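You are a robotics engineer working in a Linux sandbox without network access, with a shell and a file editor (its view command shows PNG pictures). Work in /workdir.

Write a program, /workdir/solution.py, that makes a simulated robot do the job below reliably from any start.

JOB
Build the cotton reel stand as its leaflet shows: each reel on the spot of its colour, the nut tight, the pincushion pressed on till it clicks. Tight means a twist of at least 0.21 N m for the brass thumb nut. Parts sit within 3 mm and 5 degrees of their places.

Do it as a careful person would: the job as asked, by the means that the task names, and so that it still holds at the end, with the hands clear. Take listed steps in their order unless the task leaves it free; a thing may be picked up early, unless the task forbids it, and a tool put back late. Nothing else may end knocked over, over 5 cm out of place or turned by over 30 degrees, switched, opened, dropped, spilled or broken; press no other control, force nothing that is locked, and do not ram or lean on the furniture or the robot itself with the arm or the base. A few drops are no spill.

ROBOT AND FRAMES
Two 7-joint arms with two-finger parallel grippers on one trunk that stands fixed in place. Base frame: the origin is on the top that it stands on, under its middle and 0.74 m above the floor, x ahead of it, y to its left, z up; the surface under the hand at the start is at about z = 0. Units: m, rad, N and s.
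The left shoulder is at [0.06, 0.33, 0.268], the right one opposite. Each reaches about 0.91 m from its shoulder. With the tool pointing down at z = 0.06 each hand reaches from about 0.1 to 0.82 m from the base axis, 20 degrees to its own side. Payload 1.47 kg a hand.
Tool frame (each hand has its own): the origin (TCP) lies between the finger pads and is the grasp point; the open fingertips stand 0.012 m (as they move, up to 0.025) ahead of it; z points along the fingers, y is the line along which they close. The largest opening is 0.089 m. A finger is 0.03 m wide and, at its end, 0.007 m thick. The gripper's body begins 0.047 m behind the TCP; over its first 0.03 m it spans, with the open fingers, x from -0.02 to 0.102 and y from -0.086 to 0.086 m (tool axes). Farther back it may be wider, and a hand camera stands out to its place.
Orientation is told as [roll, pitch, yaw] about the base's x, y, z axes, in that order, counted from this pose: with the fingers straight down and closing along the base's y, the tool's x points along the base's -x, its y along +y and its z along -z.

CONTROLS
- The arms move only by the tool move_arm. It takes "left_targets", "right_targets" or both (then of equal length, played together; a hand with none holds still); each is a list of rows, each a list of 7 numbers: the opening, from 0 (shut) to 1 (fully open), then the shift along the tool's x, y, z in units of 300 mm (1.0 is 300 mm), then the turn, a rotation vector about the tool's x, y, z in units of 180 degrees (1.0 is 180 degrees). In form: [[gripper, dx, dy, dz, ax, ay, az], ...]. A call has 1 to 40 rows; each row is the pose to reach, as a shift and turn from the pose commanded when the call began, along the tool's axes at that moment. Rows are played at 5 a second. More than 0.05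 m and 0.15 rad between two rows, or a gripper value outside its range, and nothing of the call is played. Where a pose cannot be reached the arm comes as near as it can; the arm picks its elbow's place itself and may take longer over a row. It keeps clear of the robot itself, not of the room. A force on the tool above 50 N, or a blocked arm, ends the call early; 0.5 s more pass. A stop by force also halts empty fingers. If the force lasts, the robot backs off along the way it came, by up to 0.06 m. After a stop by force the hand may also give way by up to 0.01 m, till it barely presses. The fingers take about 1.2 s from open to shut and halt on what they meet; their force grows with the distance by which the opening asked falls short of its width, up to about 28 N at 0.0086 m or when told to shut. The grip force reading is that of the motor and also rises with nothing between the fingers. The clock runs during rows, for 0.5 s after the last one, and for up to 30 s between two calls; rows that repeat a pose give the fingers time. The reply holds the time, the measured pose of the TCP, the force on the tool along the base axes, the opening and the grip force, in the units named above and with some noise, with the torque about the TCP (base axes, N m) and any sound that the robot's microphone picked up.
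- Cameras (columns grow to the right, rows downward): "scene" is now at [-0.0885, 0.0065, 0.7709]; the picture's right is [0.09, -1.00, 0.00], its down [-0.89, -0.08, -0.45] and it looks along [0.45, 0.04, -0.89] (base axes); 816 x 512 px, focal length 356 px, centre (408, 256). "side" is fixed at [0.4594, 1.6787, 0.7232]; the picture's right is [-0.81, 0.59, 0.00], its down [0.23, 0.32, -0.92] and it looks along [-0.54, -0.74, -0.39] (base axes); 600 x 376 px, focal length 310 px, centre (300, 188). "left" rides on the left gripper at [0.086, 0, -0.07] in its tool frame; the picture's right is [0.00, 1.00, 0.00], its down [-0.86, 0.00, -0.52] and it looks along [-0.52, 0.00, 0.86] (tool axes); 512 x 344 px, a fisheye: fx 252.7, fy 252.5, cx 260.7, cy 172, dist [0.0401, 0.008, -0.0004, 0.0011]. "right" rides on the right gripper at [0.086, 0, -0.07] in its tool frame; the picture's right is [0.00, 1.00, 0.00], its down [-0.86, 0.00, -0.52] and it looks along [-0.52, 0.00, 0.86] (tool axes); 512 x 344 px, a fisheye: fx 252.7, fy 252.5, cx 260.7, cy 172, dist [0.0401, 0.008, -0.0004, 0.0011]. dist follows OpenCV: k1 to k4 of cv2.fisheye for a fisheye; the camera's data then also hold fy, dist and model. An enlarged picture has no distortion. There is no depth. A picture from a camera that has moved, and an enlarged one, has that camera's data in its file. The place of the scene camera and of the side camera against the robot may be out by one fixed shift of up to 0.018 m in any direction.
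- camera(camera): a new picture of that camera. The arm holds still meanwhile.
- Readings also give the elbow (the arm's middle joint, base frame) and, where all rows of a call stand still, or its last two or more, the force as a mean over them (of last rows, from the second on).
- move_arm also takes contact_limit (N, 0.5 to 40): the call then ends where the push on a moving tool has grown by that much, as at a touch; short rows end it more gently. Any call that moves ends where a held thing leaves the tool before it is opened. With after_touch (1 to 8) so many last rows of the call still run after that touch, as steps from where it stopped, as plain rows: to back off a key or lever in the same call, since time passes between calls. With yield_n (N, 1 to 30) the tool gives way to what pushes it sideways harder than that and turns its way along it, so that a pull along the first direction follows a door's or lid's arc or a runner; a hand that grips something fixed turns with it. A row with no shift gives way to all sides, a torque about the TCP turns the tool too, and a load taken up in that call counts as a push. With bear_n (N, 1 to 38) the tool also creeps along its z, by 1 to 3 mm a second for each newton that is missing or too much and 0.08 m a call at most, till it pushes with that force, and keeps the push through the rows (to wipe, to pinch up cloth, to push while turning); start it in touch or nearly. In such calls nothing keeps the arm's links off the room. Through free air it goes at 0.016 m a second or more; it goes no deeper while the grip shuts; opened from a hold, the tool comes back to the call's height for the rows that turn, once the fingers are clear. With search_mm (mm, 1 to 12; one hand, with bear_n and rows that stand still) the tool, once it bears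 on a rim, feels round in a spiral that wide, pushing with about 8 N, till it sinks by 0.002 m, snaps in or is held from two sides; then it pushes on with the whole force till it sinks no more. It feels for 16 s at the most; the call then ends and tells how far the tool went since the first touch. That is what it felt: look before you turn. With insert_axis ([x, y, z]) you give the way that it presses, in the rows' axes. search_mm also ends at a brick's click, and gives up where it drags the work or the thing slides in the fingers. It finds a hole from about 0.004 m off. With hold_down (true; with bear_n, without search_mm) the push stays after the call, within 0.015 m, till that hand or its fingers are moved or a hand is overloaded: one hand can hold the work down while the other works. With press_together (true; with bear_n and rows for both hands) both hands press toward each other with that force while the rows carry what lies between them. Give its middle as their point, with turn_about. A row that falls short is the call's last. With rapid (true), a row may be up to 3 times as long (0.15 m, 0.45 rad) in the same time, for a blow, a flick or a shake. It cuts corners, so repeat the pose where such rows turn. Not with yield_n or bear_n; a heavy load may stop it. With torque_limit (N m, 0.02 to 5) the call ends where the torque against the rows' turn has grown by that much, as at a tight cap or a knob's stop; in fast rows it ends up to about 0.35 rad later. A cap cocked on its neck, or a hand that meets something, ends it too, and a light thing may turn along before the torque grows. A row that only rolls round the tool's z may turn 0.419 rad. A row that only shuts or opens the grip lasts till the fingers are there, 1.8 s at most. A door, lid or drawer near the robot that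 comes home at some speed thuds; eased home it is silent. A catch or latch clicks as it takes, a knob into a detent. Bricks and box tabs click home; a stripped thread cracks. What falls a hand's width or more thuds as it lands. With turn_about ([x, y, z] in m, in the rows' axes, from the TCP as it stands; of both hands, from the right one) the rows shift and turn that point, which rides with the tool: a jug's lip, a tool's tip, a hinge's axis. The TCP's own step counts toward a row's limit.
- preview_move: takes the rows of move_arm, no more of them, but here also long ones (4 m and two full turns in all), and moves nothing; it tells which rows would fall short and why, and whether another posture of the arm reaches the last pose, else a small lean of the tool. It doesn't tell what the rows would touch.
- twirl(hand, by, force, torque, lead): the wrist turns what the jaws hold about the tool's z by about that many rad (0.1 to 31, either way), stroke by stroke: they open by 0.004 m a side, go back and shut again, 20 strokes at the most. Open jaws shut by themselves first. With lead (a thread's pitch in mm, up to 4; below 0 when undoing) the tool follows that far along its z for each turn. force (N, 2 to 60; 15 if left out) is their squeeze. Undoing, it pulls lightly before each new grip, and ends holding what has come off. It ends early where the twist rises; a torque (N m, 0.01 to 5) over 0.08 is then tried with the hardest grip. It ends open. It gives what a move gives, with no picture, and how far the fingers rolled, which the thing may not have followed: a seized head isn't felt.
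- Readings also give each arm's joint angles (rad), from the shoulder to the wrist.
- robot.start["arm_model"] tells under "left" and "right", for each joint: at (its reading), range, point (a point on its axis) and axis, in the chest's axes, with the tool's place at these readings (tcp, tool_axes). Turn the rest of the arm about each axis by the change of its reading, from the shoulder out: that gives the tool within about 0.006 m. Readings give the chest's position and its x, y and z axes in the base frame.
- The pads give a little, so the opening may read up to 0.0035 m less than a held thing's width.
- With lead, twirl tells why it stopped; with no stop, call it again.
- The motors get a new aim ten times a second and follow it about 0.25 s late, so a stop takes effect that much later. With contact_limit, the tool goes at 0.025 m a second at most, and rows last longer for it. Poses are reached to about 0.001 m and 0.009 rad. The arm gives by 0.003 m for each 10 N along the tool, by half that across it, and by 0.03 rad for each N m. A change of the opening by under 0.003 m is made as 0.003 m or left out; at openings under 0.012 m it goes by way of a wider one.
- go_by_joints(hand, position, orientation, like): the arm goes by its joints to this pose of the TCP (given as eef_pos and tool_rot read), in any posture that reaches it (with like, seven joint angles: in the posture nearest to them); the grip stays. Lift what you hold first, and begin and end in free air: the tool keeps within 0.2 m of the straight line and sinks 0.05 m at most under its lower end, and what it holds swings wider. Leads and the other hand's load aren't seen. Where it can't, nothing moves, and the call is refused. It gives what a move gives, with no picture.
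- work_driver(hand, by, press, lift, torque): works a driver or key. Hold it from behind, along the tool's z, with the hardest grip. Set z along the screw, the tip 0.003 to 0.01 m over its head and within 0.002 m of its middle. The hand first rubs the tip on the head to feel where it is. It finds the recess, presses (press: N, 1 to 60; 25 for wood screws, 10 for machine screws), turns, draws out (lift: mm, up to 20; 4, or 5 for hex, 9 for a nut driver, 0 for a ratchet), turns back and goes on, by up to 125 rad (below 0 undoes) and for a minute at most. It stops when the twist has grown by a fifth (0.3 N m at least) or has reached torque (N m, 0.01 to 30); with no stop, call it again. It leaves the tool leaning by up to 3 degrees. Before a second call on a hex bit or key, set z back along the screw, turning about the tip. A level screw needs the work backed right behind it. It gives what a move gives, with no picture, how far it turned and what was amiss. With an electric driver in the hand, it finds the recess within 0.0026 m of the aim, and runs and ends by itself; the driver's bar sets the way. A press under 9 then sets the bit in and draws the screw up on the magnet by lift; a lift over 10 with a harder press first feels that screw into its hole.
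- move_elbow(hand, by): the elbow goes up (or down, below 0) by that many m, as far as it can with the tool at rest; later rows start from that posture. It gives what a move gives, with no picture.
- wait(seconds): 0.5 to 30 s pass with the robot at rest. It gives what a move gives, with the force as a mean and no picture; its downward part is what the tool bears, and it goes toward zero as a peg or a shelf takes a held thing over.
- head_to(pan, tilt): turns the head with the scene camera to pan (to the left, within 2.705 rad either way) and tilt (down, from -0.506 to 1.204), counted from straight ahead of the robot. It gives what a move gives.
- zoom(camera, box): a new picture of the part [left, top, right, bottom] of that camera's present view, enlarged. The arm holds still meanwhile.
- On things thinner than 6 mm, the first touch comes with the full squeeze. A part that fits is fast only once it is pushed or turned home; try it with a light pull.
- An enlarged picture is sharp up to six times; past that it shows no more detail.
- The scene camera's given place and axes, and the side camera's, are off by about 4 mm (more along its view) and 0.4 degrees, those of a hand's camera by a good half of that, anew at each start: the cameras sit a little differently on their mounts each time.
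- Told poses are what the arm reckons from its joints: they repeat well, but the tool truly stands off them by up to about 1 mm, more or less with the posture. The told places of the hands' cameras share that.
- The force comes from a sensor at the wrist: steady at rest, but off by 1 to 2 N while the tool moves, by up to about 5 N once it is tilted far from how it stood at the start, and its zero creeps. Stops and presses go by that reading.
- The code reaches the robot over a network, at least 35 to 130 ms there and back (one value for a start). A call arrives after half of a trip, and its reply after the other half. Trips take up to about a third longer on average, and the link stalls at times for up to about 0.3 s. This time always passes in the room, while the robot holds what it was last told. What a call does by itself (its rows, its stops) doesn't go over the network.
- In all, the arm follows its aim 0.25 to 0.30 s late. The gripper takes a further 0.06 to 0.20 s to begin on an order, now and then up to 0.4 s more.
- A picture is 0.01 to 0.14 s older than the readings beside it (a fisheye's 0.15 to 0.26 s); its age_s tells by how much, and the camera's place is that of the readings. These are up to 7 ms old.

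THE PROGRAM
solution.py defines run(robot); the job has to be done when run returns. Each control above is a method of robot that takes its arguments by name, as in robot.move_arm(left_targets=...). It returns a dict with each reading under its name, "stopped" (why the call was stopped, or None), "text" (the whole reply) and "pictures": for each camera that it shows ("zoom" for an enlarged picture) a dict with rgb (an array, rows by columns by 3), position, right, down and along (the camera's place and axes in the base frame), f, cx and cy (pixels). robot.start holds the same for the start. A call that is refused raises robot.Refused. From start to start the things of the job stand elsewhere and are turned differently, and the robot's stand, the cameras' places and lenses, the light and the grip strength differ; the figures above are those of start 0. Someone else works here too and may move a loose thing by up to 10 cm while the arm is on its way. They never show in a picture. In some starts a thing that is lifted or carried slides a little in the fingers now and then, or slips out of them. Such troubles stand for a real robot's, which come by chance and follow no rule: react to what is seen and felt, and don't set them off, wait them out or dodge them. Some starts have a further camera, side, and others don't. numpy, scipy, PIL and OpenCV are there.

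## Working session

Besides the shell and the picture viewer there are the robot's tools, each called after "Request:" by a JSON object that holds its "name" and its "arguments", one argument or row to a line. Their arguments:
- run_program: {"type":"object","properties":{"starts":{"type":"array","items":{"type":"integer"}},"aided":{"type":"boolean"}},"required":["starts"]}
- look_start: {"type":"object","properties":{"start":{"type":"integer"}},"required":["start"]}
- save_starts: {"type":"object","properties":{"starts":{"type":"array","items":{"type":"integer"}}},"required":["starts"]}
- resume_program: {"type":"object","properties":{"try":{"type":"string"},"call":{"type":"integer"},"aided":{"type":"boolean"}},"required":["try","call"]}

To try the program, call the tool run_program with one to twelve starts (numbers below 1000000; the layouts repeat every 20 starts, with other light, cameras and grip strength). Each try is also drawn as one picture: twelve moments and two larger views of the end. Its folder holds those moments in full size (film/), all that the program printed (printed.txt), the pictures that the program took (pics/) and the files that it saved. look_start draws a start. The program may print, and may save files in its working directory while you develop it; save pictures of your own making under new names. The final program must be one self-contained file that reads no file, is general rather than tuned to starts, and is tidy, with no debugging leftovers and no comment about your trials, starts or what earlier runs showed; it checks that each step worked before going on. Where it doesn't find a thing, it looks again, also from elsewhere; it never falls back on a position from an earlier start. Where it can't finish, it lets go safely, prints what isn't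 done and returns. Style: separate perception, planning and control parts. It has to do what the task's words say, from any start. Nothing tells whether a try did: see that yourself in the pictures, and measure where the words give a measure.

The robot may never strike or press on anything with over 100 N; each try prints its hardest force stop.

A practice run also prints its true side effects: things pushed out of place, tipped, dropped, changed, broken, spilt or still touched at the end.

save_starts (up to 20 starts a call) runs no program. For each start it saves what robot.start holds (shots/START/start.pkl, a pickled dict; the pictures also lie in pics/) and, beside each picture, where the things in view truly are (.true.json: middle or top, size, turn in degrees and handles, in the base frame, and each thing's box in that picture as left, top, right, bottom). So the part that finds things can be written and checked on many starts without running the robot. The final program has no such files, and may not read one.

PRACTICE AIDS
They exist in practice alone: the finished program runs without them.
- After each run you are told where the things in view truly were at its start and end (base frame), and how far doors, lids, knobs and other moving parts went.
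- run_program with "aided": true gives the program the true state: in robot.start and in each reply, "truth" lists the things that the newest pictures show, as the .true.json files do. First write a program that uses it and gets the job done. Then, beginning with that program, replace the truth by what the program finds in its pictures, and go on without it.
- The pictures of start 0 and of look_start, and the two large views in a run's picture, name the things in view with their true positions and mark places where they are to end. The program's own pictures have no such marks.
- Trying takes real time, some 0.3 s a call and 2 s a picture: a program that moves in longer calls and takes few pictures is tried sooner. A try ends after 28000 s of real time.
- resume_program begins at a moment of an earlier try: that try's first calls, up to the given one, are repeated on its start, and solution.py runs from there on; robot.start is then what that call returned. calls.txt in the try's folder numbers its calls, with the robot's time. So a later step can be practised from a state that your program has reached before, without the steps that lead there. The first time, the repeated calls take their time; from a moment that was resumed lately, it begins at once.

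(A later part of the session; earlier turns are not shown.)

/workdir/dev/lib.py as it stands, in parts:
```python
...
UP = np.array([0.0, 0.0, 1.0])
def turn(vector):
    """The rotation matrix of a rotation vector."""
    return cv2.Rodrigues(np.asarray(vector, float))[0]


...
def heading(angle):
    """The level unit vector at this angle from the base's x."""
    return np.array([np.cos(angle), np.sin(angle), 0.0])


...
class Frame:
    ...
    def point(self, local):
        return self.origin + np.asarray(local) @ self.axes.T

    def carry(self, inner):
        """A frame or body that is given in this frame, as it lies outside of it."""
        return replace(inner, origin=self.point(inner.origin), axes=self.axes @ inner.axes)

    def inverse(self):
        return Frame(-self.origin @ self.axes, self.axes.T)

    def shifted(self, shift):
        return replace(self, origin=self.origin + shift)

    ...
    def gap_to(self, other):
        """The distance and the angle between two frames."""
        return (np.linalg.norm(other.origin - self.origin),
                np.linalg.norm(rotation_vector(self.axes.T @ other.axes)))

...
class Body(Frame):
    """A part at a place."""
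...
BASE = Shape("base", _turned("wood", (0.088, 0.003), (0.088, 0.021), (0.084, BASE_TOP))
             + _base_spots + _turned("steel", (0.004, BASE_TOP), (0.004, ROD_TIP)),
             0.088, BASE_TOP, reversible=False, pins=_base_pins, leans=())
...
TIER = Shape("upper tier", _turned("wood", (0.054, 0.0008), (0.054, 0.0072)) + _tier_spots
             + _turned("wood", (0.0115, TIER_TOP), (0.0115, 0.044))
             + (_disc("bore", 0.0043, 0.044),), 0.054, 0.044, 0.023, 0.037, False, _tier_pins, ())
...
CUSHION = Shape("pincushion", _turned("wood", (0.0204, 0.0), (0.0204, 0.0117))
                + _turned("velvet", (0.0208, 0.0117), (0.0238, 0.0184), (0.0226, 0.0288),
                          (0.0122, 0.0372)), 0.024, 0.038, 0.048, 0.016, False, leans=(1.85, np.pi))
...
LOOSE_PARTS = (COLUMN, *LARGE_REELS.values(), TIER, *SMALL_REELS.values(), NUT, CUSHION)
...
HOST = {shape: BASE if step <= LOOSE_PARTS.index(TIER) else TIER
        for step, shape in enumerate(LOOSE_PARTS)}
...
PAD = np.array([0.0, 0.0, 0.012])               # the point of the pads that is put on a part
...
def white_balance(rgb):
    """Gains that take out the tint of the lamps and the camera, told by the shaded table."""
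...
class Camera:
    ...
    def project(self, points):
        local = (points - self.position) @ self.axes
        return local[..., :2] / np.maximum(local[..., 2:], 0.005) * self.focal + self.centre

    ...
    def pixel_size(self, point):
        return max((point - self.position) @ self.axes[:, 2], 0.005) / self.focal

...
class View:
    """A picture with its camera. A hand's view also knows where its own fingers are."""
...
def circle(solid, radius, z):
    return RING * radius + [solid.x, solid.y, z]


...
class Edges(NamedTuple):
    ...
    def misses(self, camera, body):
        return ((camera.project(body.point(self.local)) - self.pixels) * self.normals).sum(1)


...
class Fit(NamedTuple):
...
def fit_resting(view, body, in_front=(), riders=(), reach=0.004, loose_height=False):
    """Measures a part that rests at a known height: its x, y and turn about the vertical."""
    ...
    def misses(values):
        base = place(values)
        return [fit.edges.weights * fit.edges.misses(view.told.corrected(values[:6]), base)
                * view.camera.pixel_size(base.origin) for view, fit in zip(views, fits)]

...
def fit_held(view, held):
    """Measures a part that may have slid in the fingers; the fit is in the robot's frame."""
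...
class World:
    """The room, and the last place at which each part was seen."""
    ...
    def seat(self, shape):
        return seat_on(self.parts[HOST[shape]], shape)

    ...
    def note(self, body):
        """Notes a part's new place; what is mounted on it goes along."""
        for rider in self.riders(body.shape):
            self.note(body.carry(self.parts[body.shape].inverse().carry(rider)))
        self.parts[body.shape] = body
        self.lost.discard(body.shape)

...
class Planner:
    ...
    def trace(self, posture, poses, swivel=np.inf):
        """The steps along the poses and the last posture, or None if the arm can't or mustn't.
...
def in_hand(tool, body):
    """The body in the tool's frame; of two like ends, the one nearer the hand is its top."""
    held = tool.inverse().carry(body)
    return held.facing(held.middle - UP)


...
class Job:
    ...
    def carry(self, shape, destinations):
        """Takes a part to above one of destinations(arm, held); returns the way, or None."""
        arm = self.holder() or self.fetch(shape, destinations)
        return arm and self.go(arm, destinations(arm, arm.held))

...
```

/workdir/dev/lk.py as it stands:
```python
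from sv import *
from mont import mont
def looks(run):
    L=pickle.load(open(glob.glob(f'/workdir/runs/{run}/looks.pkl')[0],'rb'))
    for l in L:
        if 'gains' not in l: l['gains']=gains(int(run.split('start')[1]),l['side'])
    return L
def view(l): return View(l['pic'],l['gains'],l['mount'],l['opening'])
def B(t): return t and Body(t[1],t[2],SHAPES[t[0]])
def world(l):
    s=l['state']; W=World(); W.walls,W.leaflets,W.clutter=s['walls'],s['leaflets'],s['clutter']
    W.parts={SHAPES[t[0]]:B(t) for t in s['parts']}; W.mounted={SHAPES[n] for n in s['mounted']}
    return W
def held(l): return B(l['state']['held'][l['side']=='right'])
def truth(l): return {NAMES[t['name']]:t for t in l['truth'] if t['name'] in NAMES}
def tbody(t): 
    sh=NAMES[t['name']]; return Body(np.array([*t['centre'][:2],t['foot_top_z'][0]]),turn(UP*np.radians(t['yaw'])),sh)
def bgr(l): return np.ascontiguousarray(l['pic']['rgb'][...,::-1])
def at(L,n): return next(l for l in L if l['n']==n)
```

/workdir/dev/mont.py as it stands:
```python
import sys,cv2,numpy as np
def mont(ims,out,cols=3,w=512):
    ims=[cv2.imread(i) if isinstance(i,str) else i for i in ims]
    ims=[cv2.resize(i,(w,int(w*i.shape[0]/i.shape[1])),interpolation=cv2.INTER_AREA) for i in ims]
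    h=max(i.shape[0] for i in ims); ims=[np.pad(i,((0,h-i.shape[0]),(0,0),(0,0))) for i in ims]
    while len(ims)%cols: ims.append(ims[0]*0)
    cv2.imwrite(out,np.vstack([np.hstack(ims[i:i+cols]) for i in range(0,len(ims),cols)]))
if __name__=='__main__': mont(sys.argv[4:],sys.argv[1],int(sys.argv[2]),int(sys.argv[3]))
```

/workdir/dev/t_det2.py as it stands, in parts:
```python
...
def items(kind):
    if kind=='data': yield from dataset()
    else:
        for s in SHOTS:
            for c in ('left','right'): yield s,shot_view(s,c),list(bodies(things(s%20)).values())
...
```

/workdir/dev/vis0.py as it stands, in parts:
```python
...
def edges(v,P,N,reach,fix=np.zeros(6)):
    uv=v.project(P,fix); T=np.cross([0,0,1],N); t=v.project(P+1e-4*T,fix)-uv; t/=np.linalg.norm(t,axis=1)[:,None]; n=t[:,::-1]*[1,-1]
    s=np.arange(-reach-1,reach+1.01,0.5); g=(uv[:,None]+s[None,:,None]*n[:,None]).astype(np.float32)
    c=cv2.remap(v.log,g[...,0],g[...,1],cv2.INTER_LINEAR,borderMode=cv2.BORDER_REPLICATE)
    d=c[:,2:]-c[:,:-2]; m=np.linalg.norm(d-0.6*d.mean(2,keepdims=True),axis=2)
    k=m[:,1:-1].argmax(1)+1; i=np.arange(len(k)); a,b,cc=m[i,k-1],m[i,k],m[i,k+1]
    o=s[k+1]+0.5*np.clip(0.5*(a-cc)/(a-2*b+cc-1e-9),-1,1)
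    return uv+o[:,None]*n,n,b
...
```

View /tmp/m.png

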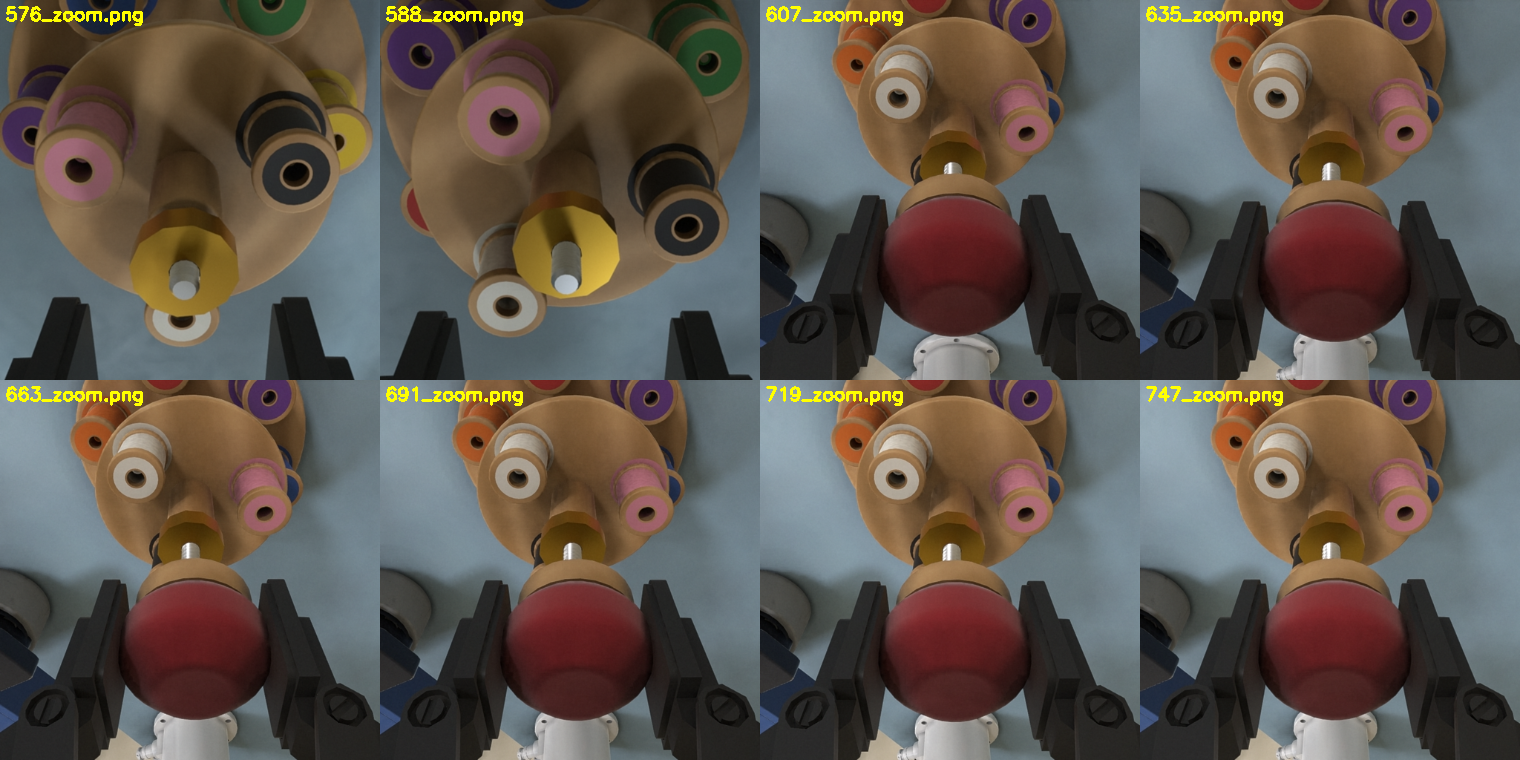

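```bash
cd /workdir/dev; sed -n '/^class View/,/^def fit_any_twist/p' ../src/10_perception.py
```

```text
class View:
    """A picture with its camera. A hand's view also knows where its own fingers are."""

    def __init__(self, picture, gains, mount_error=np.zeros(6), opening=None):
        self.rgb = cv2.GaussianBlur(np.float32(picture["rgb"]) * gains, (0, 0), 0.7)
        axes = np.column_stack([picture["right"], picture["down"], picture["along"]])
        self.told = Camera(np.array(picture["position"], float), turn(rotation_vector(axes)),
                           picture["f"], np.array([picture["cx"], picture["cy"]]) - 0.5,
                           self.rgb.shape[1::-1])
        self.camera = self.told.corrected(mount_error)
        self.opening = opening
        self.tool = Frame(self.told.position, self.told.axes).carry(HAND_CAMERA.inverse())
        self.log = np.log(self.rgb + 12)
        self.chroma = chromaticity(self.rgb)
        self._likeness = {}

    def likeness(self, material, factor=1):
        """For each pixel, from 0 to 1, how much it looks like the material."""
        if (material, factor) not in self._likeness:
            if factor == 1:
                result = self._compare(material)
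            else:
                width, height = self.camera.shrunk(factor).size
                result = cv2.resize(self.likeness(material)[:height * factor, :width * factor],
                                    (width, height), interpolation=cv2.INTER_AREA)
            self._likeness[material, factor] = result.astype(np.float32)
        return self._likeness[material, factor]

    def _compare(self, material):
        if material in DARK_MATERIALS:
            return np.clip((0.72 - self._relative_brightness()) / 0.25, 0, 1)
        table = paint_likeness(chromaticity(TABLE_PAINT), material)
        result = np.clip((paint_likeness(self.chroma, material) - table) / (1 - table), 0, 1)
        if material == "white":
            result *= np.clip((self._relative_brightness() - 0.35) / 0.25, 0, 1)
        return result

    def _relative_brightness(self):
        """Brightness against the brightest nearby, which shadows change little."""
        brightness = self.rgb.max(-1)
        reach = 2 * int(0.045 * self.camera.focal / (1 if self.opening is not None else 5)) + 1
        smooth = cv2.blur(brightness, (3, 3))
        return brightness / (cv2.dilate(smooth, np.ones((reach, reach), np.uint8)) + 1)

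    def finger_corners(self):
        boxes = finger_boxes(self.opening) if self.opening is not None else ()
        return [self.tool.point(list(itertools.product(*zip(*box)))) for box in boxes]


def sample(image, pixels):
    grid = np.asarray(pixels, np.float32).reshape(-1, pixels.shape[-2], 2)
    values = cv2.remap(image, grid, None, cv2.INTER_LINEAR, borderMode=cv2.BORDER_REPLICATE)
    return values.reshape(pixels.shape[:-1] + image.shape[2:])


# ---- Drawing a part as a camera would see it -----------------------------------------

def circle(solid, radius, z):
    return RING * radius + [solid.x, solid.y, z]


def fill_hull(canvas, camera, points, value):
    pixels = np.clip(camera.project(points), -4000, 4000)
    cv2.fillConvexPoly(canvas, cv2.convexHull(np.int32(np.round(pixels * 16))), value, shift=4)


def draw(canvas, camera, body, material=None):
    """Paints the body's materials, or all of it in one material, from far to near."""
    body = body.facing(camera.position)
    eye = (camera.position - body.origin) @ body.axes[:, 2]
    facing = [s for s in body.shape.solids if s.z0 < s.z1 or (eye > s.z1 if s.z1 else eye < 0)]
    for solid in sorted(facing, key=lambda s: -abs((s.z0 + s.z1) / 2 - eye)):
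        rims = np.vstack([circle(solid, solid.r0, solid.z0), circle(solid, solid.r1, solid.z1)])
        fill_hull(canvas, camera, body.point(rims), MATERIALS.index(material or solid.material))


def render(camera, body, in_front=(), fingers=()):
    """The material that each pixel should show."""
    canvas = np.zeros(camera.size[::-1], np.uint8)
    draw(canvas, camera, body)
    for other in in_front:
        draw(canvas, camera, other, "hidden")
    for corners in fingers:
        fill_hull(canvas, camera, corners, HIDDEN)
    return canvas


def visible_share(view, body):
    """The share of a body that is neither beyond the picture's edge nor behind a finger."""
    pixels = view.camera.project(body.rim_points())
    hidden = np.float32(render(view.camera, body, fingers=view.finger_corners()) == HIDDEN)
    return np.mean(view.camera.inside(pixels) & (sample(hidden, pixels) < 0.5))


def frame_round(camera, body, border):
    """Corner and size of the box of pixels that holds the body."""
    rims = [circle(s, r, z)[::4] for s in body.shape.solids if s.material != "steel"
            for r, z in ((s.r0, s.z0), (s.r1, s.z1))]
    pixels = np.clip(camera.project(body.point(np.vstack(rims))), -1500, 2500)
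    corner = np.floor(pixels.min(0) - border).astype(int)
    return corner, np.ceil(pixels.max(0) + border).astype(int) - corner


def cut(image, corner, size, outside=0.0):
    """A box of the image, filled up where it lies outside."""
    result = np.full((size[1], size[0]), outside, image.dtype)
    low, high = np.maximum(corner, 0), np.minimum(corner + size, image.shape[1::-1])
    if np.all(high > low):
        a, b = low - corner, high - corner
        result[a[1]:b[1], a[0]:b[0]] = image[low[1]:high[1], low[0]:high[0]]
    return result


# ---- Finding a part by its colours ---------------------------------------------------

class Sighting(NamedTuple):
    body: Body
    score: float


def resemblance(view, body, factor=1, reach=0, in_front=(), alone=True):
    """How well the picture shows the body, from 0 to 1, at each shift of up to reach pixels.

    Every material has to be where the body has it and, for a body that stands alone, not in
    the band round it.
    """
    camera = view.camera.shrunk(factor)
    band = max(2, round(0.3 * min(body.shape.radius, 0.03) / camera.pixel_size(body.middle)))
    corner, size = frame_round(camera, body, band + 1)
    nothing = np.zeros((2 * reach + 1, 2 * reach + 1), np.float32)
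    if size.max() > 1200:
        return nothing
    labels = render(camera.window(corner, size), body, in_front,
                    view.finger_corners() if reach == 0 else ())

    def mean_over(mask, material):
        mask = np.float32(mask / mask.sum())
        patch = cut(view.likeness(material, factor), corner - reach, size + 2 * reach)
        if reach == 0:
            return (patch * mask).sum(keepdims=True)
        return cv2.matchTemplate(patch, mask, cv2.TM_CCORR)

    depths = {MATERIALS[m]: cv2.distanceTransform(np.uint8(labels == m), cv2.DIST_L2, 3).clip(0, 4)
              for m in np.unique(labels) if m > THREAD and (labels == m).sum() >= 6}
    if not depths:
        return nothing
    terms = [mean_over(depth ** 2, material) for material, depth in depths.items()]
    weights = [(0.4 if material == "bore" else 1.0) * min(1.0, depth[depth > 0].mean() / 2.5) ** 2
               for material, depth in depths.items()]
    weights = list(np.divide(weights, max(weights)))
    own = ((labels > HIDDEN) & (labels != STEEL)).astype(np.uint8)
    grown = [cv2.dilate(own, cv2.getStructuringElement(cv2.MORPH_ELLIPSE, (2 * k + 1,) * 2))
             for k in (1, band + 1)]
    around = (grown[1] > grown[0]) & (labels == UNKNOWN)
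    if alone and around.any():
        vivid = [material for material in depths if material not in ("white", *DARK_MATERIALS)]
        if body.shape.pins:
            vivid = ["wood"]
        spill = sum(mean_over(around, material) for material in vivid
                    if material != "wood" or body.bottom < BASE_TOP / 2)
        terms.append(1 - 1.5 * spill)
        weights.append(1.5)
    logs = [w * np.log(np.clip(t, 0.02, 1)) for w, t in zip(weights, terms)]
    return np.exp(sum(logs) / sum(weights))


def best_match(view, poses, pixel, factor, reach):
    """The score and the place of the pose that the picture shows best within reach of a pixel."""
    camera, best = view.camera.shrunk(factor), Sighting(None, 0.0)
    for pose in poses:
        anchor = camera.on_level(pixel, pose.middle[2])
        if anchor is None or not (-0.15 < anchor[0] < 0.9 and abs(anchor[1]) < 1.0):
            break
        scores = resemblance(view, pose.shifted(anchor - pose.middle), factor, reach)
        _, score, _, peak = cv2.minMaxLoc(scores)
        middle = camera.on_level(np.add(pixel, peak) - reach, pose.middle[2])
        if score > best.score and middle is not None:
            best = Sighting(pose.shifted(middle - pose.middle), score)
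    return best


def candidates(view, poses, count=4):
    """The likeliest places of a part. poses lists the ways in which it may rest."""
    shape = poses[0].shape
    ahead = view.camera.on_level(np.divide(view.camera.size, 2), 0.0)
    pixel = view.camera.pixel_size(ahead) if ahead is not None else 0.001
    factor = max(1, round(max(shape.radius / 16, 0.0011) / pixel))
    camera, reach = view.camera.shrunk(factor), 24
    materials = {solid.material for solid in shape.solids} & {*PAINTS, "black"}
    if shape is CUSHION:
        materials.remove("wood")                # it is hidden from above
    paints = [view.likeness(material, factor) > 0.5 for material in materials]
    found = []
    for cell in itertools.product(*(range(reach, s + reach, 2 * reach) for s in camera.size)):
        near = np.s_[max(cell[1] - 2 * reach, 0):cell[1] + 2 * reach,
                     max(cell[0] - 2 * reach, 0):cell[0] + 2 * reach]
        if sum(np.count_nonzero(paint[near]) < 6 for paint in paints) <= len(paints) // 3:
            found.append(best_match(view, poses, cell, factor, reach))
    best = []
    for body, score in sorted(found, key=lambda sighting: -sighting.score):
        if score > 0.3 and len(best) < count and all(
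                np.linalg.norm(body.middle - other.middle) > shape.radius for other in best):
            centred = best_match(view, poses, camera.project(body.middle), factor, reach // 3)
            best.append(centred.body or body)
    return best


# ---- Measuring a part by its edges ---------------------------------------------------

class Edges(NamedTuple):
    """Points on a part's rims, with where the picture shows each of them."""
    local: np.ndarray
    pixels: np.ndarray
    normals: np.ndarray
    weights: np.ndarray

    def misses(self, camera, body):
        return ((camera.project(body.point(self.local)) - self.pixels) * self.normals).sum(1)


def side_lines(solid, eye):
    """Points on the two lines in which an eye, given in the part's frame, sees its sides."""
    bearing = np.arctan2(eye[1], eye[0])
    aside = np.arccos(min(solid.r0 / (np.hypot(*eye[:2]) + 1e-9), 1.0))
    return [solid.r0 * heading(bearing + way * aside) + UP * z
            for way in (-1, 1) for z in np.arange(solid.z0 + 0.002, solid.z1 - 0.001, 0.002)]


def visible_rims(view, body, in_front):
    """The rim points at which the material changes: place, pixel, normal and both materials.

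    The base's own rim is rounded and is left out. The sides of a lying part count as rims.
    """
    solids = [s for s in body.shape.solids if s.material != "steel" and s.r0 < BASE.radius]
    rims = {(s.x, s.y, r, z): circle(s, r, z) for s in solids
            for r, z in ((s.r0, s.z0), (s.r1, s.z1))
            if not any(lid.z0 == z < lid.z1 and lid.r0 > r and s.z0 < z for lid in solids)}
    sides = [point for s in solids if s.r0 == s.r1 and not body.upright
             for point in side_lines(s, body.inverse().point(view.camera.position))]
    local = np.vstack([*rims.values(), *sides])
    tangents = np.vstack([np.cross(UP, RING)] * len(rims) + [UP] * len(sides))
    camera = view.camera
    pixels = camera.project(body.point(local))
    normals = (camera.project(body.point(local + 1e-4 * tangents)) - pixels)[:, ::-1] * [1, -1]
    normals /= np.linalg.norm(normals, axis=1, keepdims=True) + 1e-12
    labels = render(camera, body, in_front, view.finger_corners())
    at = np.round([pixels - 1.6 * normals, pixels + 1.6 * normals]).astype(int)
    at = np.clip(at, 0, np.subtract(camera.size, 1))
    before, after = both = labels[at[..., 1], at[..., 0]]
    keep = (before != after) & camera.inside(pixels, 4) & ~np.isin(both, (HIDDEN, STEEL)).any(0)
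    return local[keep], pixels[keep], normals[keep], before[keep], after[keep]


def measure_edges(view, body, reach, in_front=()):
    """Looks up to reach metres across each rim for a step between the expected materials."""
    local, pixels, normals, before, after = visible_rims(view, body, in_front)
    if len(local) < 12:
        return None
    span = int(np.clip(reach / view.camera.pixel_size(body.middle), 2, 60))
    offsets = np.arange(-span - 2.5, span + 2.6, 0.5)
    lines = pixels[:, None] + offsets[:, None] * normals[:, None]
    colours = sample(view.log, lines)
    step = colours[:, 6:-4] - colours[:, 4:-6]
    contrast = np.linalg.norm(step - 0.6 * step.mean(2, keepdims=True), axis=2)
    strength = np.sqrt(contrast)
    for materials, shifted in ((before, lines[:, :-10]), (after, lines[:, 10:])):
        for material in np.unique(materials[materials > THREAD]):
            rows = materials == material
            strength[rows] *= 0.2 + 0.8 * sample(view.likeness(MATERIALS[material]), shifted[rows])
    peaks = (contrast[:, 1:-1] >= contrast[:, :-2]) & (contrast[:, 1:-1] >= contrast[:, 2:])
    strength = strength[:, 1:-1] * peaks
    rows, best = np.arange(len(local)), strength.argmax(1)
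    a, b, c = (contrast[rows, best + k] for k in range(3))
    offset = offsets[best + 6] + 0.25 * np.clip((a - c) / np.minimum(a - 2 * b + c, -1e-6), -1, 1)
    weights = np.clip((strength[rows, best] - 0.08) / 0.15, 0, 1)
    return Edges(local, pixels + offset[:, None] * normals, normals, weights)


def nearest_last(view, bodies):
    """The bodies in the order in which they cover one another."""
    return sorted(bodies, key=lambda body: (round(body.origin[2], 3),
                                            -np.linalg.norm(body.origin - view.camera.position)))


def measure_together(view, body, riders, reach, in_front):
    """The edges of a body and of the parts that stand on it, which are given in its frame."""
    bodies = [body] + nearest_last(view, map(body.carry, riders))
    found = []
    for k, part in enumerate(b.facing(view.camera.position) for b in bodies):
        edges = measure_edges(view, part, reach, [*bodies[k + 1:], *in_front])
        if edges is not None:
            found.append(edges._replace(local=body.inverse().point(part.point(edges.local))))
    return Edges(*map(np.concatenate, zip(*found))) if found else None


class Fit(NamedTuple):
    body: Body
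    support: float                              # the share of its rims that the picture shows
    edges: Edges = None


def edge_support(view, body, edges):
    tolerance = max(1.2, 0.0005 / view.camera.pixel_size(body.middle))
    return float(np.mean(edges.weights * (abs(edges.misses(view.camera, body)) < tolerance)))


def fit_edges(view, place, spreads, reaches, in_front=(), riders=()):
    """Fits place(values) -> body to the picture; spreads are the values' likely sizes."""
    spreads = np.asarray(spreads, float)
    values = np.zeros(len(spreads))
    for reach in reaches:
        body = place(values * spreads)
        edges = measure_together(view, body, riders, reach, in_front)
        if edges is None:
            return Fit(body, 0.0)

        def residuals(v):
            return np.append(edges.weights * edges.misses(view.camera, place(v * spreads)), v)

        scale = max(0.5, 0.2 * reach / view.camera.pixel_size(body.middle))
        values = least_squares(residuals, values, loss="cauchy", f_scale=scale, max_nfev=15).x
    body = place(values * spreads)
    return Fit(body, edge_support(view, body, edges), edges)


def fit_resting(view, body, in_front=(), riders=(), reach=0.004, loose_height=False):
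    """Measures a part that rests at a known height: its x, y and turn about the vertical."""
    def place(values):
        shift = [values[0], values[1], values[3] if loose_height else 0.0]
        return body.turned(turn(UP * values[2]), body.middle).shifted(shift)

    turnable = bool(body.shape.pins) or abs(body.axes[2, 2]) < 0.95
    spreads = [0.02, 0.02, 0.5 if turnable else 0.0] + [0.005] * loose_height
    reaches = [reach] + [r for r in (0.006, 0.0024, 0.0012, 0.0008) if r < reach]
    return fit_edges(view, place, spreads, reaches, in_front, riders)


def fit_on_pin(view, body, in_front):
    """Measures a part on its pin, on which it may stand higher or lower than expected."""
    def place(values):
        return body.turned(turn(UP * values[3]), body.origin).shifted(values[:3])

    spreads = [0.0003, 0.0003, 0.01, 0.3 * bool(body.shape.pins)]
    return fit_edges(view, place, spreads, (0.004, 0.0025, 0.0012, 0.0008), in_front)


def fit_any_twist(fit, body):
```

```bash
cd /workdir/dev; cat t_v.py | head -30; grep -h "track upper" ../runs/04[4-8]*/trace.txt | awk '{for(i=1;i<=NF;i++) if($i=="sup") print $(i+1)}' | sort -n | head -30 | tr '\n' ' '; echo; grep -h "track base" ../runs/04[4-8]*/trace.txt | awk '{for(i=1;i<=NF;i++) if($i=="sup") print $(i+1)}' | sort -n | head -20 | tr '\n' ' '
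```

```text
from lk import *
import sys
ims=[]
for a in sys.argv[1:]:
    run,n,name=a.split(':'); l=at(looks(run),int(n)); v=view(l); W=world(l)
    sh=next(s for s in SHAPES.values() if name in s.name); b=W.parts[sh]
    im=bgr(l).copy()
    for u in visible_rims(v,b,())[1]: cv2.circle(im,tuple(np.int32(u*16)),16,(0,255,0),-1,shift=4)
    cv2.putText(im,a,(2,14),0,.5,(0,255,255)); ims.append(im)
mont(ims,'/tmp/m.png',3,460)
0.08 0.09 0.09 0.09 0.09 0.09 0.09 0.1 0.1 0.1 0.1 0.1 0.1 0.1 0.1 0.1 0.1 0.1 0.1 0.1 0.1 0.1 0.1 0.1 0.1 0.1 0.11 0.11 0.11 0.11 
0.45 0.5 0.52 0.52 0.55 0.56 0.57 0.57 0.58 0.58 0.58 0.59 0.59 0.59 0.59 0.6 0.6 0.6 0.6 0.6 
```

```bash
cd /workdir/dev; cat > t_265.py <<'EOF'
from lk import *
import json
def pic(n):
    d=json.load(open(f'/workdir/runs/052_start265/pics/{n:03d}_zoom.json')); d['rgb']=cv2.imread(f'/workdir/runs/052_start265/pics/{n:03d}_zoom.png')[...,::-1]; return d
g=white_balance(cv2.imread('/workdir/runs/052_start265/pics/000_right.png')[...,::-1]); print(g)
W=World(); W.walls=(0.7,-0.55); W.parts[BASE]=Body(np.array([.2763,.0580,0]),turn(UP*np.radians(74)),BASE)
for s in LOOSE_PARTS[:-1]: W.parts[s]=W.seat(s); W.mounted.add(s)
ims=[]
for n in (607,663,747):
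    v=View(pic(n),g,np.zeros(6),0.047); body=W.parts[TIER]
    cover=Body(v.tool.point(PAD)-UP*CUSHION.grip_height,np.eye(3),CUSHION)
    f=fit_held(v,in_hand(v.tool,cover)); print('held',f.support,(f.body.origin-cover.origin)); cover=f.body
    riders=[body.inverse().carry(r) for r in W.riders(TIER)]
    f=fit_resting(v,body,[cover],riders); print(n,f.support,f.body.origin,np.degrees(f.body.yaw),len(f.edges.local))
    im=np.ascontiguousarray(pic(n)['rgb'][...,::-1]); im=cv2.resize(im,None,fx=2,fy=2)
    m=f.edges.misses(v.camera,f.body); tol=max(1.2,0.0005/v.camera.pixel_size(body.middle))
    for u,w,mm in zip(v.camera.project(f.body.point(f.edges.local)),f.edges.weights,m):
        cv2.circle(im,tuple(np.int32((u*2+.5)*16)),24,(0,255,0) if w>.5 and abs(mm)<tol else (0,0,255) if w>.5 else (255,0,0),-1,shift=4)
    ims.append(im[:700,150:850])
cv2.imwrite('/tmp/m.png',np.hstack(ims[:2]))
EOF
python3 t_265.py; python3 - <<'EOF'
import re,glob,numpy as np
best={}
for f in glob.glob('/workdir/runs/04[0-8]*/trace.txt'):
    for m in re.finditer(r'\[ *(\d+) .*track upper ti sup ([\d.]+)',open(f).read()): k=(f.split('/')[-2],m[1]); best[k]=max(best.get(k,0),float(m[2]))
print(len(best),sorted((v,k) for k,v in best.items())[:12])
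EOF
```

```text
[1.0171 1.     0.9572]
held 0.8329751491546631 [ 0.0003 -0.002  -0.0006]
607 0.433815598487854 [0.2774 0.0562 0.106 ] 73.46840305073151 783
held 0.8408204317092896 [ 0.     -0.0027 -0.0006]
663 0.4472326934337616 [0.2772 0.0561 0.106 ] 73.42085362949831 786
held 0.8363911509513855 [ 0.     -0.0027 -0.0006]
747 0.45305967330932617 [0.2773 0.0561 0.106 ] 73.51884526685014 784
340 [(0.56, ('046_start235', '440')), (0.56, ('046_start252', '485')), (0.58, ('047_start242', '604')), (0.59, ('045_start232', '475')), (0.59, ('047_start242', '558')), (0.6, ('046_start252', '354')), (0.6, ('047_start242', '405')), (0.61, ('045_start232', '490')), (0.61, ('046_start235', '443')), (0.61, ('046_start237', '529')), (0.62, ('045_start230', '377')), (0.62, ('046_start235', '432'))]
```

View /tmp/m.png

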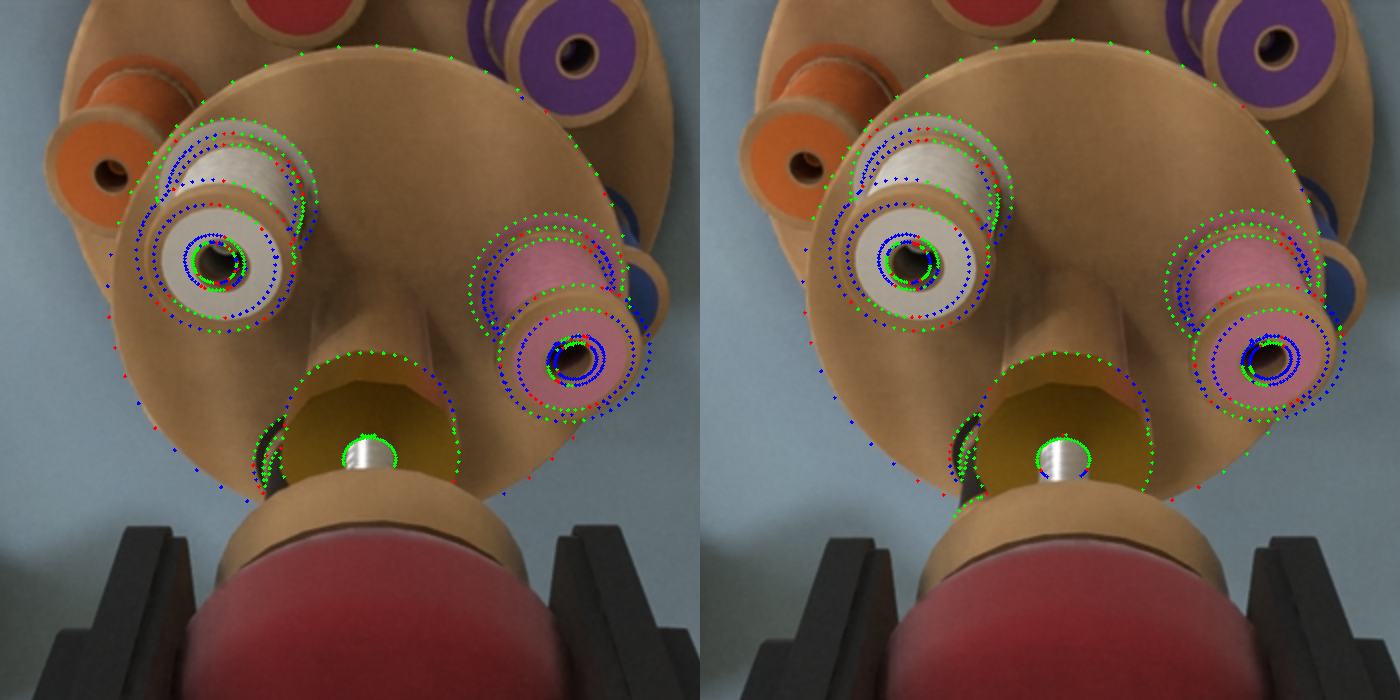

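```bash
cd /workdir/dev; cat > t_mv.py <<'EOF'
from lk import *
rng=np.random.default_rng(int(sys.argv[1])); R=[]; t0=time.time()
runs=[f.split('/')[-2] for f in sorted(glob.glob('/workdir/runs/04[4-8]_start*/looks.pkl'))]; rng.shuffle(runs)
for run in runs:
    for l in looks(run):
        if l['tag'] not in ('line_up','stand_over') or rng.uniform()<0.5: continue
        W=world(l); v=view(l); h=held(l); host=HOST[h.shape] if h else TIER
        for k in range(2):
            W=world(l); d=rng.uniform(0.006,0.02) if k else rng.uniform(0.02,0.1)
            W.note(W.parts[BASE].shifted(d*heading(rng.uniform(0,6.3)))); body=W.parts[host]
            in_front=[v.tool.carry(h)] if h else []
            riders=[body.inverse().carry(r) for r in W.riders(host) if r.shape is not TIER]
            f=fit_resting(v,body,in_front,riders)
            R.append((host is TIER,d,f.support,*f.body.gap_to(body)))
    if time.time()-t0>70: break
R=np.array(R); near=(R[:,3]<0.003)&(R[:,4]<0.06); print(len(R),near.sum(),np.sort(R[near,2])[::-1][:8].round(2)); print(R[np.argsort(-R[:,2]*near)[:3]].round(3))
EOF
sed -i 's/^from lk import \*/from lk import *\nimport time/' t_mv.py; (python3 t_mv.py 1 > /tmp/j1.txt 2>&1 & python3 t_mv.py 2 > /tmp/j2.txt 2>&1; wait); cat /tmp/j1.txt /tmp/j2.txt; cd ../runs/052_start257; awk '{printf "%s:%s:%s ", $1,int($2),substr($4,1,2)}' calls.txt | cut -c700-4300
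```

```text
Traceback (most recent call last):
  File "/workdir/dev/t_mv.py", line 3, in <module>
    rng=np.random.default_rng(int(sys.argv[1])); R=[]; t0=time.time()
                                  ^^^
NameError: name 'sys' is not defined. Did you forget to import 'sys'?
Traceback (most recent call last):
  File "/workdir/dev/t_mv.py", line 3, in <module>
    rng=np.random.default_rng(int(sys.argv[1])); R=[]; t0=time.time()
                                  ^^^
NameError: name 'sys' is not defined. Did you forget to import 'sys'?
45:go 79:145:pr 80:147:mo 81:148:go 82:156:mo 83:157:pr 84:159:mo 85:161:go 86:161:pr 87:163:mo 88:163:zo 89:167:mo 90:170:mo 91:170:zo 92:171:mo 93:172:zo 94:173:mo 95:174:pr 96:177:mo 97:177:zo 98:179:mo 99:180:mo 100:193:mo 101:195:mo 102:196:mo 103:198:mo 104:198:pr 105:202:mo 106:203:go 107:203:pr 108:206:mo 109:206:zo 110:206:pr 111:212:mo 112:214:go 113:216:mo 114:216:pr 115:219:mo 116:220:go 117:220:pr 118:222:mo 119:222:zo 120:226:mo 121:229:mo 122:229:zo 123:231:mo 124:231:zo 125:232:mo 126:233:pr 127:235:mo 128:235:zo 129:237:mo 130:239:mo 131:240:mo 132:242:mo 133:242:zo 134:242:pr 135:246:mo 136:248:go 137:249:mo 138:249:pr 139:253:mo 140:253:zo 141:256:mo 142:259:mo 143:259:zo 144:260:mo 145:260:zo 146:262:mo 147:262:pr 148:265:mo 149:266:go 150:266:pr 151:270:mo 152:272:go 153:272:pr 154:273:mo 155:273:zo 156:275:mo 157:278:mo 158:279:mo 159:280:mo 160:280:zo 161:281:pr 162:284:mo 163:286:go 164:286:pr 165:287:mo 166:289:mo 167:290:pr 168:292:mo 169:292:zo 170:295:mo 171:298:mo 172:298:zo 173:300:mo 174:300:zo 175:302:mo 176:302:pr 177:306:mo 178:307:go 179:307:pr 180:310:mo 181:311:go 182:311:pr 183:313:mo 184:313:zo 185:315:mo 186:317:mo 187:318:mo 188:320:mo 189:320:zo 190:320:pr 191:324:mo 192:326:go 193:326:pr 194:328:mo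 195:329:go 196:331:mo 197:331:pr 198:334:mo 199:335:go 200:336:pr 201:338:mo 202:338:zo 203:342:mo 204:345:mo 205:345:zo 206:347:mo 207:347:zo 208:348:mo 209:349:pr 210:351:mo 211:353:go 212:353:pr 213:356:mo 214:356:zo 215:358:mo 216:360:mo 217:361:mo 218:363:mo 219:363:zo 220:363:pr 221:368:mo 222:370:go 223:375:mo 224:375:pr 225:378:mo 226:379:go 227:379:pr 228:381:mo 229:382:go 230:382:pr 231:384:mo 232:385:go 233:385:pr 234:387:mo 235:388:go 236:388:pr 237:390:mo 238:391:go 239:391:pr 240:393:mo 241:393:zo 242:396:mo 243:399:mo 244:399:zo 245:401:mo 246:401:zo 247:403:mo 248:423:mo 249:423:pr 250:427:mo 251:427:zo 252:429:mo 253:431:mo 254:433:mo 255:434:mo 256:434:zo 257:435:pr 258:436:mo 259:437:go 260:437:pr 261:439:mo 262:440:go 263:441:pr 264:443:mo 265:444:go 266:444:pr 267:448:mo 268:450:mo 269:450:pr 270:454:mo 271:454:zo 272:457:mo 273:459:mo 274:460:zo 275:461:mo 276:461:zo 277:463:mo 278:463:pr 279:471:mo 280:471:zo 281:473:mo 282:475:mo 283:476:mo 284:478:mo 285:478:zo 286:478:pr 287:482:mo 288:484:go 289:499:mo 290:499:pr 291:502:mo 292:503:go 293:503:pr 294:505:mo 295:506:go 296:506:pr 297:507:mo 298:508:go 299:508:pr 300:510:mo 301:511:go 302:511:pr 303:512:mo 304:513:go 305:513:pr 306:515:mo 307:516:go 308:516:pr 309:517:mo 310:518:go 311:518:pr 312:520:mo 313:521:go 314:521:pr 315:524:mo 316:524:zo 317:526:mo 318:529:mo 319:529:zo 320:531:mo 321:531:zo 322:532:mo 323:533:pr 324:540:mo 325:541:go 326:541:pr 327:543:mo 328:543:zo 329:545:mo 330:547:mo 331:553:mo 332:553:mo 333:554:mo 334:556:mo 335:556:zo 336:557:pr 337:558:mo 338:559:go 339:559:pr 340:561:mo 341:562:go 342:563:pr 343:565:mo 344:565:go 345:566:pr 346:568:mo 347:569:go 348:569:pr 349:572:mo 350:587:mo 351:587:pr 352:589:mo 353:591:go 354:591:pr 355:593:mo 356:594:go 357:595:pr 358:596:mo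 359:596:zo 360:598:mo 361:601:mo 362:601:zo 363:603:mo 364:603:zo 365:604:mo 366:605:pr 367:608:mo 368:608:zo 369:610:mo 370:612:mo 371:613:mo 372:614:mo 373:614:zo 374:615:pr 375:618:mo 376:619:go 377:619:pr 378:621:mo 379:623:go 380:625:mo 381:625:pr 382:627:mo 383:629:go 384:629:pr 385:632:mo 386:633:go 387:633:pr 388:635:mo 389:635:zo 390:637:mo 391:640:mo 392:640:zo 393:642:mo 394:642:zo 395:643:mo 396:644:pr 397:647:mo 398:647:zo 399:648:mo 400:650:mo 401:651:mo 402:653:mo 403:653:zo 404:653:pr 405:658:mo 406:660:go 407:662:
```

View /workdir/runs/052_start257/film.png

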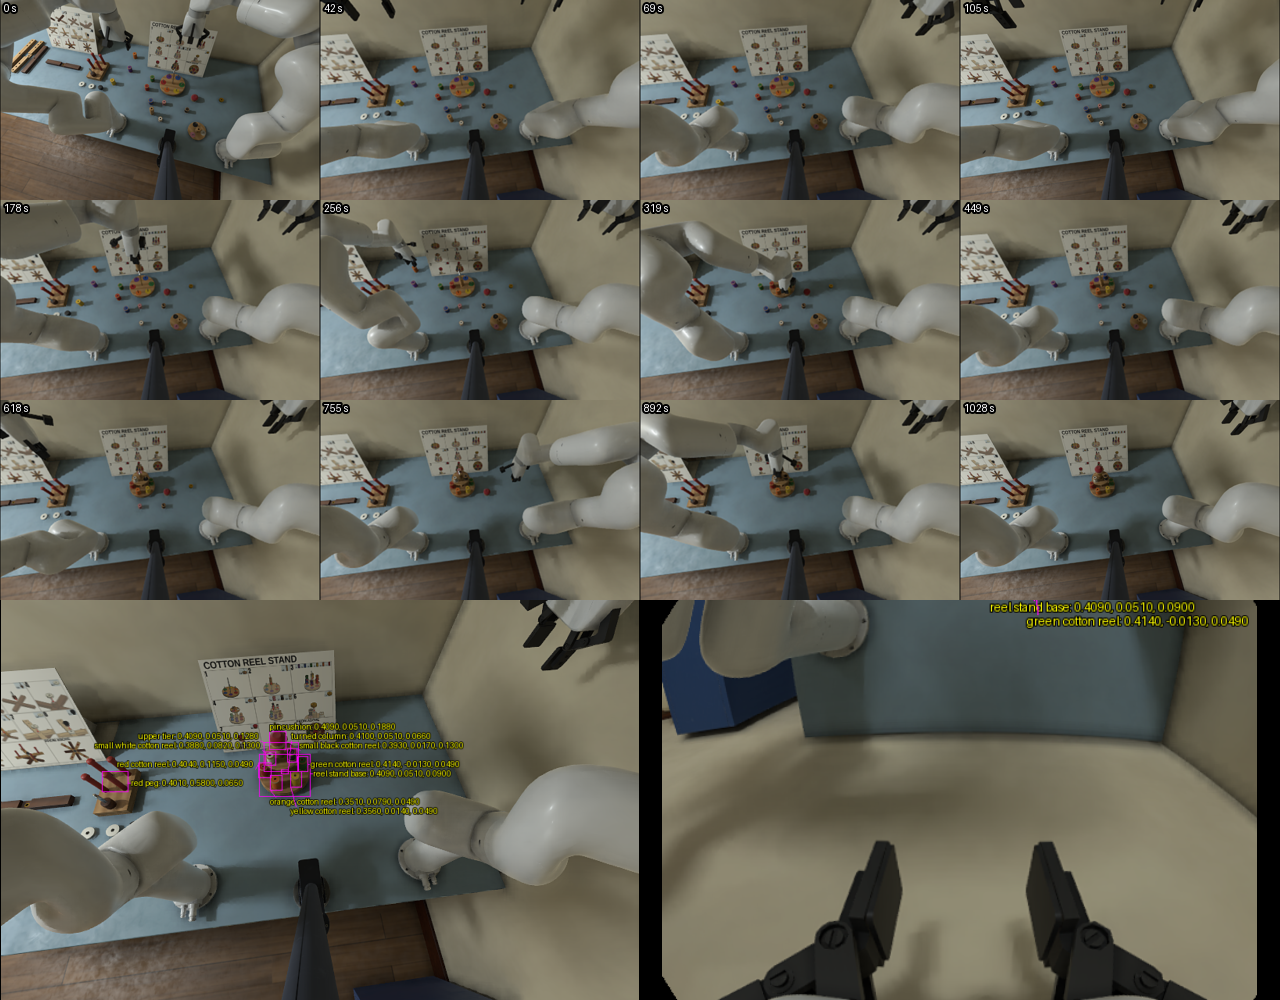

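```bash
cd /workdir/dev; sed -i 's/^import time/import time,sys/' t_mv.py; (python3 t_mv.py 1 > /tmp/j1.txt 2>&1 & ); cd ..; cp solution.py /tmp/solution_052.py; cat > solution.py <<'EOF'
def run(robot):
    s = robot.start
    for k in ("left_eef_pos", "left_tool_rot", "left_joint angles", "right_joint angles", "left_opening"):
        print(k, s[k])
EOF
```

```text
(no output)
```

Request:
{"name": "resume_program", "arguments": {
  "try": "052_start257",
  "call": 247
}}

```text
start 257: the program ran to its end; ended at 403 s after 0 calls; force stops 0; side effects: reel blue is still touched; picture: runs/053_start257/film.png
truly, at the start (base frame, m): reel stand base middle [0.409, 0.051, 0.09], turned 94.0 degrees; red cotton reel middle [0.337, 0.214, 0.023], turned 128.0 degrees; orange cotton reel middle [0.598, 0.39, 0.023], turned -119.0 degrees; yellow cotton reel middle [0.325, 0.457, 0.023], turned -92.0 degrees; green cotton reel middle [0.417, 0.198, 0.023], turned 34.0 degrees; blue cotton reel middle [0.24, 0.159, 0.023], turned -6.0 degrees; purple cotton reel middle [0.46, 0.381, 0.023], turned -135.0 degrees; small white cotton reel middle [0.142, 0.072, 0.016], turned -17.0 degrees; small black cotton reel middle [0.241, -0.075, 0.016], turned 71.0 degrees; small pink cotton reel middle [0.256, 0.075, 0.016], turned 16.0 degrees; turned column middle [0.173, 0.133, 0.04], turned -162.0 degrees; upper tier middle [0.129, -0.155, 0.022], turned -126.0 degrees; brass thumb nut middle [0.371, -0.288, 0.007], turned -162.0 degrees; pincushion middle [0.339, -0.112, 0.019], turned -103.0 degrees; reel stand leaflet middle [0.627, 0.06, 0.133], turned -90.0 degrees; red peg middle [0.401, 0.58, 0.065], turned 90.0 degrees
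truly, at the end (base frame, m): reel stand base middle [0.409, 0.051, 0.09], turned 94.0 degrees; red cotton reel middle [0.404, 0.115, 0.049], turned 156.0 degrees; orange cotton reel middle [0.351, 0.079, 0.049], turned -89.0 degrees; yellow cotton reel middle [0.356, 0.014, 0.049], turned 12.0 degrees; green cotton reel middle [0.414, -0.013, 0.049], turned 98.0 degrees; blue cotton reel middle [0.24, 0.159, 0.112], turned -8.0 degrees; purple cotton reel middle [0.46, 0.381, 0.023], turned -135.0 degrees; small white cotton reel middle [0.142, 0.072, 0.016], turned -17.0 degrees; small black cotton reel middle [0.241, -0.075, 0.016], turned 71.0 degrees; small pink cotton reel middle [0.256, 0.075, 0.016], turned 16.0 degrees; turned column middle [0.41, 0.051, 0.066], turned -163.0 degrees; upper tier middle [0.129, -0.155, 0.022], turned -126.0 degrees; brass thumb nut middle [0.371, -0.288, 0.007], turned -162.0 degrees; pincushion middle [0.339, -0.112, 0.019], turned -103.0 degrees; black knob middle [0.263, 0.525, 0.014], turned 90.0 degrees; reel stand leaflet middle [0.627, 0.06, 0.133], turned -90.0 degrees
left_eef_pos [0.2658, 0.5031, 0.4923]
left_tool_rot [0.002, 0.002, -1.047]
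left_joint angles [-0.688, -0.527, -0.005, 1.745, -0.003, 1.922, 1.4]
right_joint angles [1.096, 0.286, 0.133, 1.986, -0.049, 0.869, -0.579]
left_opening 0.0397
```

```bash
cd /workdir; cp /tmp/solution_052.py solution.py; cat /tmp/j1.txt
```

```text
438 297 [0.48 0.23 0.22 0.2  0.18 0.18 0.17 0.17]
[[1.    0.006 0.483 0.002 0.01 ]
 [1.    0.008 0.231 0.001 0.008]
 [1.    0.007 0.217 0.002 0.029]]
```

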